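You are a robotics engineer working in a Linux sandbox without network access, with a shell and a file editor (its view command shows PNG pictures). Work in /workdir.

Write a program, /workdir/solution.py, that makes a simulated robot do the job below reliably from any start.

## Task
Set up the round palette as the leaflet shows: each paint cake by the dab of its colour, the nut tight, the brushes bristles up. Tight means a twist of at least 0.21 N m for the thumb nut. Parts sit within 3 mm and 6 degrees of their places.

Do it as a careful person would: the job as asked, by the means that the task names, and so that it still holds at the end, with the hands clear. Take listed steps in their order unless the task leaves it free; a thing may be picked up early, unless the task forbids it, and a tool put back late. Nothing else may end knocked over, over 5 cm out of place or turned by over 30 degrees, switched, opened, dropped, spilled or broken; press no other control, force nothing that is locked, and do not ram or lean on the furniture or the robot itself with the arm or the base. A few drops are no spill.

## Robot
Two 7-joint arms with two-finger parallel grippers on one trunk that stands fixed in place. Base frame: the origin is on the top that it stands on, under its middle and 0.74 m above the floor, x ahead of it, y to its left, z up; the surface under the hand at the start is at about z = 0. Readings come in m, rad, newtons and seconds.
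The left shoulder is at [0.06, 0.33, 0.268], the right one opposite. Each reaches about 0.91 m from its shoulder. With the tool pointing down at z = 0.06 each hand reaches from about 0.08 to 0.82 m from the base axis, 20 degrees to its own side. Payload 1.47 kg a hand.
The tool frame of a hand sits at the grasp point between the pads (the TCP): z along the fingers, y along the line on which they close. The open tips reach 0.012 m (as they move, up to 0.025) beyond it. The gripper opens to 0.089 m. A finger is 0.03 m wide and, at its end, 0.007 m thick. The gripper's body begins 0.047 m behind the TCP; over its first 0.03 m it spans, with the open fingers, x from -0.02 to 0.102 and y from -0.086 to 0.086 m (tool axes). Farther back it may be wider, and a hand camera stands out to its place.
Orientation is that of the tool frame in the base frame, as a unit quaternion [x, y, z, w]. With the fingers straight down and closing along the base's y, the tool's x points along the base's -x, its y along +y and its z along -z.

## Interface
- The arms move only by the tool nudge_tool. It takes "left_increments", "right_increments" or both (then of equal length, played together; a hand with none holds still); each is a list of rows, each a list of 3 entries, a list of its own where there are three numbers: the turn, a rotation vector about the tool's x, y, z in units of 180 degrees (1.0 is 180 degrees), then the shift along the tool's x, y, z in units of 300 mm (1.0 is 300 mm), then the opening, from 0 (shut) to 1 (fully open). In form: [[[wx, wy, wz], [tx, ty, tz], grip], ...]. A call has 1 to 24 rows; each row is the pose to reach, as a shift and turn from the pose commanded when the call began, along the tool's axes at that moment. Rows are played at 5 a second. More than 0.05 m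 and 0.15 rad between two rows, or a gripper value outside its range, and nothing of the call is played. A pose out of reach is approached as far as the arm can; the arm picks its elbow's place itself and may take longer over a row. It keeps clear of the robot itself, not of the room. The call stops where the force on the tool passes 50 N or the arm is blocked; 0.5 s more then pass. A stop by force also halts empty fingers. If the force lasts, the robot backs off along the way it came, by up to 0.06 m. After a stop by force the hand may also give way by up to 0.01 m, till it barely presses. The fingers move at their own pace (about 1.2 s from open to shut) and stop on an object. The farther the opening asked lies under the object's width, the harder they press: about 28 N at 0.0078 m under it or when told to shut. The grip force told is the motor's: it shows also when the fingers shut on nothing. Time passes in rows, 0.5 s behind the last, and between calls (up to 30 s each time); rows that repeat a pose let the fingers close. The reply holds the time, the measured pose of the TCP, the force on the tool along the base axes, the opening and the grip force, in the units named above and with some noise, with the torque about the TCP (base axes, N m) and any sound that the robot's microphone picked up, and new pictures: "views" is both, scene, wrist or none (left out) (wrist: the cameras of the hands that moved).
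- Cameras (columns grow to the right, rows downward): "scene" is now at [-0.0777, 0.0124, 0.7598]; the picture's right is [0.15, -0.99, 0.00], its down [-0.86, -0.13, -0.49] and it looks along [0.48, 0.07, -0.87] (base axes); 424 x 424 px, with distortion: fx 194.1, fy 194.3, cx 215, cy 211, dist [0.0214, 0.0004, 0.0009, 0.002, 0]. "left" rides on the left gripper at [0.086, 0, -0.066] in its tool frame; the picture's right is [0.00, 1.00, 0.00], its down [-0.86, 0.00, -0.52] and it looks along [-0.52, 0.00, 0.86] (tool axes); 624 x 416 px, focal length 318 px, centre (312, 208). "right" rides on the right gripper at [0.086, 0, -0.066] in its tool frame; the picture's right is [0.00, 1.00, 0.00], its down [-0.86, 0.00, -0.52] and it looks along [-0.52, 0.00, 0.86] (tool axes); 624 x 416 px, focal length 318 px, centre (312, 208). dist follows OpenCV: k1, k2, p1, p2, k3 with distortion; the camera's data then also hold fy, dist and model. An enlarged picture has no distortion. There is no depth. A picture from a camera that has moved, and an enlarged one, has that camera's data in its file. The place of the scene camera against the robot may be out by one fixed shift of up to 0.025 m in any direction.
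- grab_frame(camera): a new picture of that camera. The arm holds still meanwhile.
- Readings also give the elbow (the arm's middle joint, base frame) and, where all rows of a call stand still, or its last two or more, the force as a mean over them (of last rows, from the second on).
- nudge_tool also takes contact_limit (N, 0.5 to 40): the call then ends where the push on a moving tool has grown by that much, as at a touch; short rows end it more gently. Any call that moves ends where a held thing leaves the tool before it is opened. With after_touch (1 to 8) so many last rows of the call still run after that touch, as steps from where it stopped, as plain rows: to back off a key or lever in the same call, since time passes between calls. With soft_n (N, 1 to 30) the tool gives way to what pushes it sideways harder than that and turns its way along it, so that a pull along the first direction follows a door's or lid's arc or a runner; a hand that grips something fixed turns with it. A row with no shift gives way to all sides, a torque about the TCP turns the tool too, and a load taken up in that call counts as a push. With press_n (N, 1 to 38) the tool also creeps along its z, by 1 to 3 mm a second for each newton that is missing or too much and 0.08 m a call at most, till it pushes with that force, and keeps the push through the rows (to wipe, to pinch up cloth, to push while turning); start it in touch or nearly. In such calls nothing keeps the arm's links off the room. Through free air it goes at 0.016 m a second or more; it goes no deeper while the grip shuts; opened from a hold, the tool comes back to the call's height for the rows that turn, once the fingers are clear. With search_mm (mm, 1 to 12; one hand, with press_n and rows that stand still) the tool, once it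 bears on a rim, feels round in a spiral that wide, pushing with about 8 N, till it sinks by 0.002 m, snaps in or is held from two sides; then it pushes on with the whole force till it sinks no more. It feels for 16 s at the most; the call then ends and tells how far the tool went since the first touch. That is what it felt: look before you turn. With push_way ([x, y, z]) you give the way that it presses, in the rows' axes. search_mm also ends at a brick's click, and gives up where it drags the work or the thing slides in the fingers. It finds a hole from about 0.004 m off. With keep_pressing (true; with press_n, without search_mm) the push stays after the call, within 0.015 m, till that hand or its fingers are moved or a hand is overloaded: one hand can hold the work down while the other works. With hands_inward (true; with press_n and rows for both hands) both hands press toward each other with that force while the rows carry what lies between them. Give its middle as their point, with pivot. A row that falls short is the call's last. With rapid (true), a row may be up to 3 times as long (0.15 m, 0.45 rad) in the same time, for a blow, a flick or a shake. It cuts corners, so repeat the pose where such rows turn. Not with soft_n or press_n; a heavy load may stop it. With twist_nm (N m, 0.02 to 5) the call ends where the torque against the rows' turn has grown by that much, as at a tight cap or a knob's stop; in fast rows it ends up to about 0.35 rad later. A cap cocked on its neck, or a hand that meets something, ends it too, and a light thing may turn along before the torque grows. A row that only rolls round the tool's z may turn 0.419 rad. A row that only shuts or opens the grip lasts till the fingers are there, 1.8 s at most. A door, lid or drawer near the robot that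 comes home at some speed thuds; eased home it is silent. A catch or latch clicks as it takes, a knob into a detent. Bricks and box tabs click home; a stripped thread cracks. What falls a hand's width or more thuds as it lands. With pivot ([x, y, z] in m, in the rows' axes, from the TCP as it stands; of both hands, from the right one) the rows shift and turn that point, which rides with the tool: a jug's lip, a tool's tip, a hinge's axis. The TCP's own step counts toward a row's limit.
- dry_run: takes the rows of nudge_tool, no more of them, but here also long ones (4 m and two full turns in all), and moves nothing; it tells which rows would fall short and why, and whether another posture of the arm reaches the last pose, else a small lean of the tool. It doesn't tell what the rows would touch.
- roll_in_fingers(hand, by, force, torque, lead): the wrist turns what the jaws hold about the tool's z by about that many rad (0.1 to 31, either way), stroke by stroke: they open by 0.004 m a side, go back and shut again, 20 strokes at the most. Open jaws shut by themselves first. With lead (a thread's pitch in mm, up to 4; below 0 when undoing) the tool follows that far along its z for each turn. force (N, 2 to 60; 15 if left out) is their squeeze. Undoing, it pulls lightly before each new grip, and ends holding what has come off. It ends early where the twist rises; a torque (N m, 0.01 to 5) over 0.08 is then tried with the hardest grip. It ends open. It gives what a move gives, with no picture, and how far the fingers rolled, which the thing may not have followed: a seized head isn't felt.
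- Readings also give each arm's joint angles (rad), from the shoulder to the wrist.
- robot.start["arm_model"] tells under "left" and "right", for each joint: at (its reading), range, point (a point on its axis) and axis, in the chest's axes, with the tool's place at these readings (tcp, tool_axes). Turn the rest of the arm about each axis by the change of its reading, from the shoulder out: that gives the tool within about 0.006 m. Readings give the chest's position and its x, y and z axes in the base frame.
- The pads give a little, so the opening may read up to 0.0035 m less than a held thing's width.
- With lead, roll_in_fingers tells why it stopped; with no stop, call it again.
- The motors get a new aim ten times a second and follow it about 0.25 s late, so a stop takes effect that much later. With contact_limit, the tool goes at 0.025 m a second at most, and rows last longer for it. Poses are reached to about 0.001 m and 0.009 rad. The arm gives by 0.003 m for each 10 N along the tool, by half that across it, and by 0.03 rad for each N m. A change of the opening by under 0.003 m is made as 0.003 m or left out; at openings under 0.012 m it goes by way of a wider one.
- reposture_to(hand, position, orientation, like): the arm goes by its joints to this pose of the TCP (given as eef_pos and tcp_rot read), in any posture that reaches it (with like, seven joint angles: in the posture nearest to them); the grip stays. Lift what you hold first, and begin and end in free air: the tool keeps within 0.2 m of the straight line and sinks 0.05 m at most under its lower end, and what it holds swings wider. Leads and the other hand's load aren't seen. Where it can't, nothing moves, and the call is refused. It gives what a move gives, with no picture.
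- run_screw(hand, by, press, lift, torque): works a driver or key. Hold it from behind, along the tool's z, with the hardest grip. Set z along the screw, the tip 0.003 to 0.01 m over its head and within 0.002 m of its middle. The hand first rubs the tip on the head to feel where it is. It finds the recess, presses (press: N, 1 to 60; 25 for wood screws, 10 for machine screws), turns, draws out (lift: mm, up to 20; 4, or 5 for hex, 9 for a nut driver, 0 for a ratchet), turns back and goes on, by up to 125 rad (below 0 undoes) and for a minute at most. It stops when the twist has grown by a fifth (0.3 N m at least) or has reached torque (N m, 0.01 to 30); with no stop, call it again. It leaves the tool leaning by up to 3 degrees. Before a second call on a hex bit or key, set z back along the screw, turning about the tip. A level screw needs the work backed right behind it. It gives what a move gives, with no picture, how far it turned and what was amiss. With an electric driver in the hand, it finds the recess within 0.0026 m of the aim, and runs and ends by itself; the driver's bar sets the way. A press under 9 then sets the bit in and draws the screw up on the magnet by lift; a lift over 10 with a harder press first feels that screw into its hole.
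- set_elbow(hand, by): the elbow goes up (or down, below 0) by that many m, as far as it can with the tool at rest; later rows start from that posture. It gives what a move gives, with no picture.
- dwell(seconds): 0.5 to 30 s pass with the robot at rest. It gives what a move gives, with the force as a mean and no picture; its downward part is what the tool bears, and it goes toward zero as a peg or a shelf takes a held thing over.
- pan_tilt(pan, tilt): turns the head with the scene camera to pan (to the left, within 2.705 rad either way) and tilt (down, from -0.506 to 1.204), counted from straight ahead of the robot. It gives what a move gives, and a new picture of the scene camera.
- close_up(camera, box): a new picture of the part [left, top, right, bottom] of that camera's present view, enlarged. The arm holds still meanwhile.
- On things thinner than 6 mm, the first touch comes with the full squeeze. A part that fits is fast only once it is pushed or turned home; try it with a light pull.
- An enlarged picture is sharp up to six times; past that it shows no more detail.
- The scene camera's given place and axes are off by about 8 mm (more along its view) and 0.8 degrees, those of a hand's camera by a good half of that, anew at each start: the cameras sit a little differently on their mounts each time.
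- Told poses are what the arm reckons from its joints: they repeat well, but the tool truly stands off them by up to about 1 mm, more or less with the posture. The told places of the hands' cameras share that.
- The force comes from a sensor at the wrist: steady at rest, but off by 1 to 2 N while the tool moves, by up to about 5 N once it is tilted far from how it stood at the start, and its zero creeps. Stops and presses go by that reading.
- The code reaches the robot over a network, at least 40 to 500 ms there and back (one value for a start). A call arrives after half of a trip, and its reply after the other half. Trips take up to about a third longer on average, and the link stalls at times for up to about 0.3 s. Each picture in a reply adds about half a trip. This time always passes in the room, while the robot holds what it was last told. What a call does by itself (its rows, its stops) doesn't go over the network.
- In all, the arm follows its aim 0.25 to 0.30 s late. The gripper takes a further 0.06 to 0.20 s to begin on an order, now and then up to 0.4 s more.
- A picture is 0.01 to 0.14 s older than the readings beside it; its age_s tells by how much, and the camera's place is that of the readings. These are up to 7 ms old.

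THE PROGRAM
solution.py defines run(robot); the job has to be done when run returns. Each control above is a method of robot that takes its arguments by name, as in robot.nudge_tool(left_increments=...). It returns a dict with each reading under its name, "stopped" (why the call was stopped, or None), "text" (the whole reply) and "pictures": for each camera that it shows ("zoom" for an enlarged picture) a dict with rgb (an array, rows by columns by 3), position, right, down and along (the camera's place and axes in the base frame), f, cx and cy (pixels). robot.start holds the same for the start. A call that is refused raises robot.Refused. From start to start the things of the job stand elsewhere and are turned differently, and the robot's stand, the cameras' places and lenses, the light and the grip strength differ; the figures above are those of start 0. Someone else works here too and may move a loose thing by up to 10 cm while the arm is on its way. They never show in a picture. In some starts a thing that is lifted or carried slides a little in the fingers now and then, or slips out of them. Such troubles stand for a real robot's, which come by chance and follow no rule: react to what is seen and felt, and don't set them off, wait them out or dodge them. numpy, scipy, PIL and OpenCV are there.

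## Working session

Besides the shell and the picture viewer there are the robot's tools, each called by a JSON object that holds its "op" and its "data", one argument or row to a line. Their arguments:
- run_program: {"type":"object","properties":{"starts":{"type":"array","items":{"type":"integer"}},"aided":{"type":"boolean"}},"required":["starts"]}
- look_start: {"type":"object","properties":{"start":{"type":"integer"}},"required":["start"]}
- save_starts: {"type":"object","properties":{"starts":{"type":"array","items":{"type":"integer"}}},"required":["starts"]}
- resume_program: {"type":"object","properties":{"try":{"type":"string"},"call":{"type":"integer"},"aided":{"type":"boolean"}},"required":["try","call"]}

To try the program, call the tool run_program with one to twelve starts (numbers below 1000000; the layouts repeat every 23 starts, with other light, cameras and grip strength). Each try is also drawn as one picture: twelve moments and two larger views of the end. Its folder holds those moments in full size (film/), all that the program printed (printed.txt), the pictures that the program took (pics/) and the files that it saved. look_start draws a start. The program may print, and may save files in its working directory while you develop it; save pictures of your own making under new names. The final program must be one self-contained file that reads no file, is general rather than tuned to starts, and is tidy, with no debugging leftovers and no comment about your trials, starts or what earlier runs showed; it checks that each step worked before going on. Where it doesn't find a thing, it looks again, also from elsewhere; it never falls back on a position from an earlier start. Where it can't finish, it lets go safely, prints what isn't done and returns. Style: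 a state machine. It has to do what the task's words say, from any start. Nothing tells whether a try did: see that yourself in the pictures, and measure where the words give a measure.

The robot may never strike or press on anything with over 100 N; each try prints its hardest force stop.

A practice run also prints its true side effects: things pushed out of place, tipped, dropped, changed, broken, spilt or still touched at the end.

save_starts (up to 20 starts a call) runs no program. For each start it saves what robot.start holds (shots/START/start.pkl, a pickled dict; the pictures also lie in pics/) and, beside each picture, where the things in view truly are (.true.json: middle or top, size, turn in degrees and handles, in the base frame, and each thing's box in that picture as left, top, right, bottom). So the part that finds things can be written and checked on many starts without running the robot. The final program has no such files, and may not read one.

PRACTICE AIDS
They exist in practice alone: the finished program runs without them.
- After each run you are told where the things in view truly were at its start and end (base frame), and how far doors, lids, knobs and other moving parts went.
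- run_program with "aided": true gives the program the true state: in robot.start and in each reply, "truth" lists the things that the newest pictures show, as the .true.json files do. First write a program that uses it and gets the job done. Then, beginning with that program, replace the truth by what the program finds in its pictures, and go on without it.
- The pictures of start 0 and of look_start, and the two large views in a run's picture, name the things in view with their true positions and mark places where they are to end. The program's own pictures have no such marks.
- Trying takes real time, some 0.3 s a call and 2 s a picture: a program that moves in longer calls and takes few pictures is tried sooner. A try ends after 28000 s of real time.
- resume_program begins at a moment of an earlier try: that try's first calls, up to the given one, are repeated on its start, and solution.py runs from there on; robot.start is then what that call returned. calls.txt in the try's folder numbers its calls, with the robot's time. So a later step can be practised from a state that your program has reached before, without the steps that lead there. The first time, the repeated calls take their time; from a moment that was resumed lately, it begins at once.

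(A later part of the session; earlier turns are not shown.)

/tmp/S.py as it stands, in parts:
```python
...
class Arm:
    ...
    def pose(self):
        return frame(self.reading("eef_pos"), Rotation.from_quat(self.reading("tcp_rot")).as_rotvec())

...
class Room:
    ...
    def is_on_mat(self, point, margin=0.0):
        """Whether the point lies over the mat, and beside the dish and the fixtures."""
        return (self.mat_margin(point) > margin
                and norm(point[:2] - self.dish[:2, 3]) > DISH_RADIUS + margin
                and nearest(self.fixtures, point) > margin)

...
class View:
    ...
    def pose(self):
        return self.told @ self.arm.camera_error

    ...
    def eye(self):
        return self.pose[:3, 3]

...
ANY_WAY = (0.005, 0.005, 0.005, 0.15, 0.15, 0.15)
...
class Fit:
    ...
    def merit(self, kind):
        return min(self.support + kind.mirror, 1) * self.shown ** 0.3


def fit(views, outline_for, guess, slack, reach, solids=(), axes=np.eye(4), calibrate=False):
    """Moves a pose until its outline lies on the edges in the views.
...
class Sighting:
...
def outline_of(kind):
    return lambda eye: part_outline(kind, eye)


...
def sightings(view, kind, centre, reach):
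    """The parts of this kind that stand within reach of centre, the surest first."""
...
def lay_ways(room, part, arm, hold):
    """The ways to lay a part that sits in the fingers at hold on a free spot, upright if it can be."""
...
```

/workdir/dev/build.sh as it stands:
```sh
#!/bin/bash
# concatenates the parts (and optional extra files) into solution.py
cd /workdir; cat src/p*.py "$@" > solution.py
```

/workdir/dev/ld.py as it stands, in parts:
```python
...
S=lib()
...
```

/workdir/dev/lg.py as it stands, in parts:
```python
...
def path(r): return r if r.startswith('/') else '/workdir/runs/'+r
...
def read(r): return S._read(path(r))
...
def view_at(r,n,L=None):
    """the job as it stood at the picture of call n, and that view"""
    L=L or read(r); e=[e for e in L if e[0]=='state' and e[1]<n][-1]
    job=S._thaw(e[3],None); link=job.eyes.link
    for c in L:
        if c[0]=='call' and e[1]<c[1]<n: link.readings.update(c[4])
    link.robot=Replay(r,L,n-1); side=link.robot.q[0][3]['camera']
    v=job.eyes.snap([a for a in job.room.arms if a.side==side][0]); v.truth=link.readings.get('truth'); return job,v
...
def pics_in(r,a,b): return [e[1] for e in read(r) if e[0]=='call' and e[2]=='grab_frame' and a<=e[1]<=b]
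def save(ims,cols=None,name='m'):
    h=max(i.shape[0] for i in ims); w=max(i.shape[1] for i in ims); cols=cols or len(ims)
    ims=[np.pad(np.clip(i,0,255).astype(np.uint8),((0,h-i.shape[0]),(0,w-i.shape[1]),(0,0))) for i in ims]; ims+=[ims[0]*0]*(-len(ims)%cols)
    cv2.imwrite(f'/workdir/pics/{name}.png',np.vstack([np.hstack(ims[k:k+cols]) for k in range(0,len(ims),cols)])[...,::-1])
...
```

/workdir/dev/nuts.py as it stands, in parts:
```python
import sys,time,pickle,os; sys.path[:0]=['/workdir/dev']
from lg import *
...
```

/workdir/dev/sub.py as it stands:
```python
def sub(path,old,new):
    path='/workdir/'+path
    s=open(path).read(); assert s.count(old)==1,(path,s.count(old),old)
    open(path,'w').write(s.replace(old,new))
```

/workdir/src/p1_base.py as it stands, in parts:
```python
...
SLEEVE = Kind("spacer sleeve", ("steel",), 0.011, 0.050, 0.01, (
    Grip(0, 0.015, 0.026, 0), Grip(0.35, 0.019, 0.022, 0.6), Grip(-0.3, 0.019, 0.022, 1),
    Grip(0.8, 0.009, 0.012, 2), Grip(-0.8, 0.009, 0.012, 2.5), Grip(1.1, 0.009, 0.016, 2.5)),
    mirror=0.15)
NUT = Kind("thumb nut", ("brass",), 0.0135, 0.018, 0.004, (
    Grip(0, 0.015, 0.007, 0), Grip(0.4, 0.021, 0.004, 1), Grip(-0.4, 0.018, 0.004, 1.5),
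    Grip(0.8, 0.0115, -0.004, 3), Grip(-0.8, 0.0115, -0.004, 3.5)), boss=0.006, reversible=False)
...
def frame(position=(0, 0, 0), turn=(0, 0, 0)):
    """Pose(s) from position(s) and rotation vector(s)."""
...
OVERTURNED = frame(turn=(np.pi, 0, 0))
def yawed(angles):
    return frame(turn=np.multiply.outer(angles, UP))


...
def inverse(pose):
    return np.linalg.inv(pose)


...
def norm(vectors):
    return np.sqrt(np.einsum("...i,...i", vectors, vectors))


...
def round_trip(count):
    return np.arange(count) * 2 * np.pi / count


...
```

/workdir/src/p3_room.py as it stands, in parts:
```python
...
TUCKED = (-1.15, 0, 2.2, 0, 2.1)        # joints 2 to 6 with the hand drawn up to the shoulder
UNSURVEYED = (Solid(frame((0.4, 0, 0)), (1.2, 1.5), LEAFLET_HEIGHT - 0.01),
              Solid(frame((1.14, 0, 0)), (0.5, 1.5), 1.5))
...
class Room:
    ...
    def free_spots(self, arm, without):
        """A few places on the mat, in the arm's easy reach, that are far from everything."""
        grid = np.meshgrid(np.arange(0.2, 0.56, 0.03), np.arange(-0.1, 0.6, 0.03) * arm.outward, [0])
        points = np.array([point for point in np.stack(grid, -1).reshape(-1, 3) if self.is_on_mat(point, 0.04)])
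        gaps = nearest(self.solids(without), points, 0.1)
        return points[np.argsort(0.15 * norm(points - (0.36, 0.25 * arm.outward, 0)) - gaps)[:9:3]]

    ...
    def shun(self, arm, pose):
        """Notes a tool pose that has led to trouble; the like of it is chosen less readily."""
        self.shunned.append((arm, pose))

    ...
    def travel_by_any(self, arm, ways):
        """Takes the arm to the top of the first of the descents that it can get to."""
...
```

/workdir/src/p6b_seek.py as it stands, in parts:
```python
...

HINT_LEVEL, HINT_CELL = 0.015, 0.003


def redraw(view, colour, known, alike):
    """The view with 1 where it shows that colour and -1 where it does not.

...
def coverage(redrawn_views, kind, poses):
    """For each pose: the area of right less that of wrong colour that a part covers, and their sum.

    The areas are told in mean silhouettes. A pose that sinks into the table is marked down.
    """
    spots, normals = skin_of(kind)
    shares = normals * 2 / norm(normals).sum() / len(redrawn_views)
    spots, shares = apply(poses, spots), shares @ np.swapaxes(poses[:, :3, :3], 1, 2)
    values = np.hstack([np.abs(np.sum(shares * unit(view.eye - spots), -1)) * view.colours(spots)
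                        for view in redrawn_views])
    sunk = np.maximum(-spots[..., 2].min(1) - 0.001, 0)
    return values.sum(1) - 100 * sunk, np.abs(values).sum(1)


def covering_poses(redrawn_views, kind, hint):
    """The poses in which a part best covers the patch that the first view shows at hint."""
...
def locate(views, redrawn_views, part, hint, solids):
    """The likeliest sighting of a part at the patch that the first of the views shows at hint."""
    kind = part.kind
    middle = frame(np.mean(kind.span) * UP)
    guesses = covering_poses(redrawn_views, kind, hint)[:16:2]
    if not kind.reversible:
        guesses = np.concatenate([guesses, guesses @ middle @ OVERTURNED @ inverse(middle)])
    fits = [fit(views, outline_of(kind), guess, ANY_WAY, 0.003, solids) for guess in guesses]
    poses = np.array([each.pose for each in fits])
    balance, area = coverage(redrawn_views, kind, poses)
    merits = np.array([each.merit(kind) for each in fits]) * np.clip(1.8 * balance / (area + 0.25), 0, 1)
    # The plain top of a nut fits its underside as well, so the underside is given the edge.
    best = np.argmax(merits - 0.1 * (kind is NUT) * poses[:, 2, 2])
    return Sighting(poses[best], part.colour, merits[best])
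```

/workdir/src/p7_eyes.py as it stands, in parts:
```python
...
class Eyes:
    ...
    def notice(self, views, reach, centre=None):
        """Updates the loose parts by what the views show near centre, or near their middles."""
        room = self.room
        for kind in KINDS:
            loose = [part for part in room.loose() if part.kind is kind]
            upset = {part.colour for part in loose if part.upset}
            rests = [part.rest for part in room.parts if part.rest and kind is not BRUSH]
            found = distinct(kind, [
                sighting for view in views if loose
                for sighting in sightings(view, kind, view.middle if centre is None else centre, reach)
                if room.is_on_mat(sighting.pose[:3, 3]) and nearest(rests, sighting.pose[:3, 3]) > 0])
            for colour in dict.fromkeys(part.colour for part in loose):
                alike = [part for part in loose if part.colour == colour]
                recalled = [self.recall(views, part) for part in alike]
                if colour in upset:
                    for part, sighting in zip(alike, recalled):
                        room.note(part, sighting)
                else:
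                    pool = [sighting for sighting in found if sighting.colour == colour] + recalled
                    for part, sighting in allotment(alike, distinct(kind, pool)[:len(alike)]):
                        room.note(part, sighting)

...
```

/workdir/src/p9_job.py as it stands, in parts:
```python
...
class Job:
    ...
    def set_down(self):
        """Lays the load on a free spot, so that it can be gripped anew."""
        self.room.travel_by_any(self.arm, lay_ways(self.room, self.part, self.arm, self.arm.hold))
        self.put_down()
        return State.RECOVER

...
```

```bash
cd /workdir; cat > /tmp/e.py <<'E'
import sys; sys.path[:0]=['/workdir/dev']
from sub import sub
sub('src/p6b_seek.py','''    guesses = covering_poses(redrawn_views, kind, hint)[:16:2]
    if not kind.reversible:
        guesses = np.concatenate([guesses, guesses @ middle @ OVERTURNED @ inverse(middle)])
    fits = [fit(views, outline_of(kind), guess, ANY_WAY, 0.003, solids) for guess in guesses]
    poses = np.array([each.pose for each in fits])
    balance, area = coverage(redrawn_views, kind, poses)
    merits = np.array([each.merit(kind) for each in fits]) * np.clip(1.8 * balance / (area + 0.25), 0, 1)
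    # The plain top of a nut fits its underside as well, so the underside is given the edge.
    best = np.argmax(merits - 0.1 * (kind is NUT) * poses[:, 2, 2])
    return Sighting(poses[best], part.colour, merits[best])
''','''    poses = covering_poses(redrawn_views, kind, hint)[:16:2]
    if kind is NUT:
        poses = frame((poses[0] @ middle)[:3, 3]) @ NUT_LIES @ inverse(middle)
    elif not kind.reversible:
        poses = np.concatenate([poses, poses @ middle @ OVERTURNED @ inverse(middle)])
    for kept in (4, 1):
        fits = [fit(views, outline_of(kind), pose, ANY_WAY, 0.003, solids) for pose in poses]
        poses = np.array([each.pose for each in fits])
        balance, area = coverage(redrawn_views, kind, poses)
        merits = np.array([each.merit(kind) for each in fits]) * np.clip(1.8 * balance / (area + 0.25), 0, 1)
        # The plain top of a nut fits its underside as well, so the underside is given the edge.
        best = np.argsort(0.03 * (kind is NUT) * poses[:, 2, 2] - merits)[:kept]
        poses = poses[best]
    return Sighting(poses[0], part.colour, merits[best[0]])
''')
sub('src/p6b_seek.py','''HINT_LEVEL, HINT_CELL = 0.015, 0.003
''','''HINT_LEVEL, HINT_CELL = 0.015, 0.003
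# How a nut comes to rest: on its boss, on its top, on its rim, or on both rim and boss.
NUT_LIES = np.array([np.eye(4), OVERTURNED, *(yawed(bearing) @ frame(turn=(0, tilt, 0))
                                              for tilt in (np.pi / 2, 0.96) for bearing in round_trip(12))])
''')
sub('src/p6b_seek.py','''    sunk = np.maximum(-spots[..., 2].min(1) - 0.001, 0)
''','''    foot = poses[:, 2, 3] - poses[:, 2, 2] * kind.height / 2
    sunk = np.maximum(-np.minimum(spots[..., 2].min(1), foot) - 0.001, 0)
''')
E
python3 /tmp/e.py; python3 dev/nuts.py
```

```text
025_start46 424 up wide 1.0 [0.318 0.253 0.914] all 0.89 [ 0.389 -0.169  0.011] [0.031 0.005 0.999] [0.72, 0.78, 0.9, 0.84] 4.1
025_start46 446 down wide 0.92 [-0.012 -0.021 -1.   ] all 0.87 [ 0.346 -0.301  0.011] [ 0.004  0.02  -1.   ] [0.88, 0.78, 0.83, 0.78] 4.4
025_start46 469 lie wide 0.92 [-0.995 -0.007  0.098] all 0.93 [ 0.29  -0.2    0.014] [-0.994 -0.014  0.104] [0.89, 0.87, 0.94, 0.86] 3.9
025_start46 484 lie wide 0.99 [-0.994 -0.025  0.107] all 0.94 [ 0.29  -0.2    0.015] [-0.995 -0.008  0.101] [0.96, 0.77, 0.78, 0.91] 3.8
025_start46 497 lie wide 0.93 [ 1.     0.02  -0.004] all 0.94 [ 0.29  -0.2    0.014] [-0.994 -0.022  0.105] [0.92, 0.93, 0.9, 0.92] 3.9
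025_start55 428 down wide 1.0 [ 0.022 -0.013 -1.   ] all 0.92 [ 0.434 -0.006  0.012] [-0.007 -0.015 -1.   ] [0.97, 0.84, 0.94, 0.85] 4.3
025_start55 452 tilt wide 0.88 [-0.851 -0.002  0.525] all 0.82 [0.357 0.413 0.015] [-0.814  0.027  0.58 ] [0.79, 0.87, 0.9, 0.73] 4.2
025_start55 610 tilt wide 0.94 [-0.848  0.024  0.53 ] all 0.82 [0.357 0.413 0.014] [-0.831  0.016  0.556] [0.88, 0.87, 0.76, 0.83] 4.2
025_start55 741 tilt wide 0.93 [-0.86   0.042  0.508] all 0.89 [0.357 0.413 0.014] [-0.814  0.017  0.58 ] [0.82, 0.84, 0.92, 0.84] 4.1
025_start55 763 down wide 0.99 [ 0.01   0.006 -1.   ] all 0.87 [0.408 0.382 0.011] [-0.005  0.021 -1.   ] [0.94, 0.85, 0.9, 0.84] 4.3
025_start56 454 down wide 0.93 [-0.157  0.125 -0.98 ] all 0.82 [ 0.243 -0.225  0.01 ] [-0.001 -0.025 -1.   ] [0.8, 0.91, 0.88, 0.82] 4.2
025_start56 479 lie wide 0.91 [-0.519 -0.855 -0.002] all 0.81 [ 0.32  -0.231  0.015] [-0.495 -0.869  0.012] [0.8, 0.69, 0.63, 0.84] 4.2
025_start56 494 lie wide 0.99 [-0.483 -0.875 -0.038] all 0.72 [ 0.32  -0.231  0.014] [-0.505 -0.863 -0.002] [0.94, 0.74, 0.77, 0.61] 3.9
025_start49 406 down wide 0.96 [ 0.03   0.027 -0.999] all 0.89 [0.477 0.059 0.012] [-0.021  0.01  -1.   ] [0.92, 0.81, 0.85, 0.83] 4.4
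025_start49 430 lie wide 0.48 [-0.776 -0.189  0.602] all 0.29 [0.245 0.547 0.013] [-0.187 -0.741  0.645] [None, None, None, None] 4.2
```

```bash
cd /workdir; cat > /tmp/e.py <<'E'
import sys; sys.path[:0]=['/workdir/dev']
from sub import sub
sub('src/p7_eyes.py','''        """Updates the loose parts by what the views show near centre, or near their middles."""''','''        """Updates the loose parts by what the views show near centre, or near their middles.

        An upset part is left to seek, save a sleeve that stands: that shows too little colour.
        """''')
sub('src/p7_eyes.py','''upset = {part.colour for part in loose if part.upset}''','''upset = {part.colour for part in loose if part.upset and kind is not SLEEVE}''')
E
python3 /tmp/e.py
cat > /tmp/c.py <<'E'
import sys,time; sys.path[:0]=['/workdir/dev']
from lg import *
np.set_printoptions(precision=3,suppress=True,linewidth=200)
# false upright sightings of the sleeve on the mat, in all search pictures of the forced-drop runs
for d in sorted(glob.glob('/workdir/runs/025_*')):
    L=read(d); st=[e for e in L if e[0]=='state']
    ns=[n for a,b in zip(st,st[1:]) if a[2] in('SEARCH','APPROACH','GRASP') and 'sleeve' in a[4] for n in pics_in(d,a[1]+1,b[1])][:24]
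    out=[]
    for n in ns:
        job,v=view_at(d,n); room=job.room
        T=[t for t in v.truth or [] if t['name']=='spacer sleeve']
        for s in S.sightings(v,S.SLEEVE,v.middle,0.4):
            if room.is_on_mat(s.pose[:3,3]):
                ok=T and np.linalg.norm(np.array(T[0]['centre'])-s.pose[:3,3])<0.006
                out.append(f'{s.merit:.2f}' if ok else f'FALSE {n} {s.merit:.2f} {s.pose[:2,3]}')
    print(d[-7:],len(ns),out)
E
python3 /tmp/c.py
```

```text
start46 8 ['0.93', '0.95']
start47 2 ['0.96', '0.94']
start48 8 ['0.82', '0.83']
start49 3 ['0.95', '0.95', '0.89']
start50 24 ['0.82', '0.94', '0.92', '0.72', '0.78', '0.79', '0.93', '0.86', '0.81', '0.79', '0.91', '0.85', '0.89']
start51 8 ['0.93', '0.83']
start52 0 []
start53 24 ['0.94', '0.94', '0.98', '0.94', '0.86', '0.91', '0.95', '0.94', '0.86', '0.90']
start54 24 ['0.95', '0.92', '0.98', '0.85', '0.97', '0.92', '0.92', '0.93', '0.95']
start55 2 ['0.94', '0.84']
start56 2 ['0.92', '0.89']
start57 2 ['0.96', '0.91']
```

```bash
cd /workdir; python3 dev/lg.py 025_start55 82 122 | cut -c1-170; cat > /tmp/c.py <<'E'
import sys,time; sys.path[:0]=['/workdir/dev']
from lg import *
np.set_printoptions(precision=3,suppress=True,linewidth=200)
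r='025_start55'; ims=[]
for n in pics_in(r,88,112):
    job,v=view_at(r,n); T=[(t['centre'],t.get('tilt_deg')) for t in v.truth or [] if t['name']=='red paint cake']; print(n,T,job.part.pose[:3,3],job.part.pose[:3,2]); ims.append(cv2.resize(v.image,None,fx=.6,fy=.6))
save(ims,4)
E
python3 /tmp/c.py
```

```text
82 nudge r 2r g51.8 {'contact_limit': 5} [165.8, -66.5, 31.3] F [0.1, 0.2, 0.1] w 0.0516 0.1 
83 nudge r 1r g27.8  [166.0, -66.0, 31.8] F [-0.1, 0.5, 0.7] w 0.0376 24.9 
84 nudge r 6r g27.8  [165.6, -66.2, 147.5] F [-0.3, 0.5, 0.0] w 0.0376 25.5 
85 nudge r 1r g43.8  [165.6, -66.5, 146.6] F [-0.3, 0.3, 0.1] w 0.0436 0.1 
86 nudge r 1r g27.8  [165.6, -66.5, 146.5] F [-0.2, 0.3, 0.2] w 0.0276 0.1 
-- RECOVER red paint cake t=145
87 nudge r 1r g46.8  [165.6, -66.5, 146.5] F [-0.2, 0.1, 0.1] w 0.0464 0.0 
88 nudge r 1r g46.8 {'contact_limit': 16} [165.8, -66.9, 167.3] F [-0.2, 0.1, 0.1] w 0.0464 0.1 
-- CHOOSE red paint cake t=148
-- SEARCH red paint cake t=148
89 nudge r 1r g12.0  [165.8, -66.9, 167.2] F [-0.3, 0.2, 0.2] w 0.0116 0.0 
90 repos r   [258.9, -66.3, 259.2] F [-0.1, 0.0, 0.0] w 0.0116 0.1 
91 pic right
92 repos r   [206.7, -93.0, 132.6] F [-0.5, 0.2, 0.4] w 0.0116 0.1 
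93 pic right
94 repos r   [188.6, -117.6, 132.6] F [-0.5, 0.1, 0.1] w 0.0116 0.0 
95 pic right
96 repos r   [154.1, -91.9, 132.4] F [-0.4, 0.2, 0.2] w 0.0116 0.1 
97 pic right
-- CHOOSE red paint cake t=163
-- APPROACH red paint cake t=163
98 nudge r 1r g51.8  [154.2, -92.0, 132.4] F [-0.4, 0.2, 0.3] w 0.0516 0.0 
99 repos r   [179.2, -93.2, 146.9] F [-0.9, 0.3, 0.1] w 0.0516 0.0 
100 pic right
101 nudge r 2r g51.8  [178.7, -93.1, 81.3] F [-0.3, 0.5, 0.2] w 0.0516 0.1 
-- GRASP red paint cake t=170
102 pic right
103 nudge r 2r g51.8 {'contact_limit': 5} [179.7, -92.6, 31.7] F [-0.5, 0.2, 0.3] w 0.0516 0.1 
104 nudge r 1r g27.8  [179.7, -92.7, 31.7] F [-0.5, 0.2, 0.3] w 0.0276 0.0 
-- RECOVER red paint cake t=175
105 nudge r 6r g27.8 {'contact_limit': 16} [178.9, -93.1, 140.3] F [-0.4, 0.3, 0.1] w 0.0276 0.2 
-- CHOOSE red paint cake t=180
-- SEARCH red paint cake t=180
106 nudge r 1r g12.0  [179.0, -93.0, 140.3] F [-0.3, 0.2, 0.0] w 0.0116 0.1 
107 repos r   [103.7, -147.7, 258.8] F [-0.8, 0.5, 0.0] w 0.0116 0.1 
108 pic right
109 repos r   [218.2, -85.6, 132.9] F [-0.4, 0.1, 0.2] w 0.0116 0.1 
110 pic right
111 repos r   [252.2, -60.7, 133.0] F [-0.6, 0.2, 0.2] w 0.0116 0.1 
112 pic right
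113 repos r   [252.5, -110.4, 132.5] F [-0.4, 0.3, 0.3] w 0.0116 0.0 
114 pic right
-- CHOOSE red paint cake t=197
-- APPROACH red paint cake t=197
115 nudge r 1r g51.8  [252.6, -110.3, 132.4] F [-0.2, 0.2, 0.3] w 0.0516 0.0 
116 repos r   [245.9, -84.1, 147.8] F [-0.3, 0.3, -0.1] w 0.0516 0.0 
117 pic right
118 nudge r 2r g51.8  [246.6, -83.7, 80.8] F [-0.4, -0.1, 0.2] w 0.0516 0.1 
-- GRASP red paint cake t=206
119 pic right
120 nudge r 2r g51.8 {'contact_limit': 5} [246.5, -82.9, 30.0] F [-0.3, 0.1, 0.3] w 0.0516 0.1 
121 nudge r 1r g27.8  [246.6, -82.7, 30.3] F [-0.3, 0.1, 0.6] w 0.038 25.9 
122 nudge r 6r g27.8  [246.5, -83.5, 147.5] F [-0.6, -0.1, -0.1] w 0.038 25.5 
-- CARRY red paint cake t=213
91 [([0.18, -0.093, 0.01], None)] [ 0.166 -0.066  0.124] [ 0.001 -0.004  1.   ]
93 [([0.18, -0.093, 0.01], None)] [ 0.166 -0.066  0.124] [ 0.001 -0.004  1.   ]
95 [([0.18, -0.093, 0.01], None)] [ 0.166 -0.066  0.124] [ 0.001 -0.004  1.   ]
97 [([0.18, -0.093, 0.01], None)] [ 0.166 -0.066  0.124] [ 0.001 -0.004  1.   ]
100 [([0.18, -0.093, 0.01], None)] [ 0.18  -0.093  0.009] [ 0.014  0.023 -1.   ]
102 [([0.18, -0.093, 0.01], None)] [ 0.18  -0.092  0.009] [ 0.015  0.022 -1.   ]
108 [([0.247, -0.085, 0.01], None)] [ 0.18  -0.092  0.009] [ 0.015  0.022 -1.   ]
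110 [([0.247, -0.085, 0.01], None)] [ 0.18  -0.092  0.009] [ 0.015  0.022 -1.   ]
112 [([0.247, -0.085, 0.01], None)] [ 0.18  -0.092  0.009] [ 0.015  0.022 -1.   ]
```

View /workdir/pics/m.png

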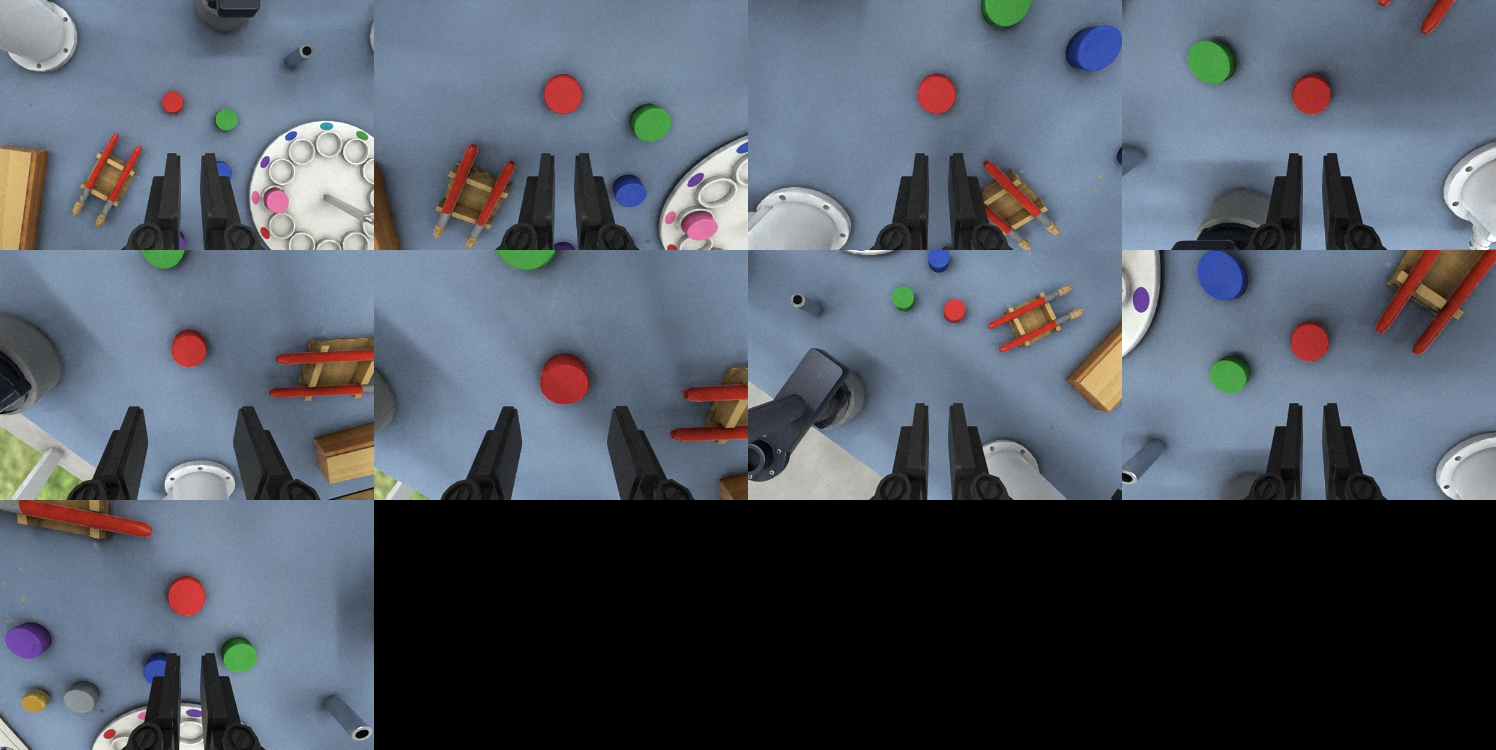

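```bash
cd /workdir; cat > /tmp/e.py <<'E'
import sys; sys.path[:0]=['/workdir/dev']
from sub import sub
sub('src/p3_room.py','''        return points[np.argsort(0.15 * norm(points - (0.36, 0.25 * arm.outward, 0)) - gaps)[:9:3]]''','''        reaches = norm(points[:, :2] - arm.shoulder[:2])
        return points[np.argsort(0.4 * np.abs(reaches - EASY_REACH) - gaps)[:12:4]]''')
sub('src/p3_room.py','''UNSURVEYED = (''','''EASY_REACH = 0.41           # at this distance from its shoulder a hand can lean every way
UNSURVEYED = (''')
sub('src/p9_job.py','''        self.room.travel_by_any(self.arm, lay_ways(self.room, self.part, self.arm, self.arm.hold))
''','''        room, arm = self.room, self.arm
        way = room.travel_by_any(arm, lay_ways(room, self.part, arm, arm.hold))
        room.shun(arm, way.top)
''')
E
python3 /tmp/e.py; echo "dict(setbacks=10, drops=(1,0.4,0.8,1,1))" > dev/opt.txt; bash dev/build.sh dev/hook.py; python3 -c "import solution"
```

```text
(no output)
```

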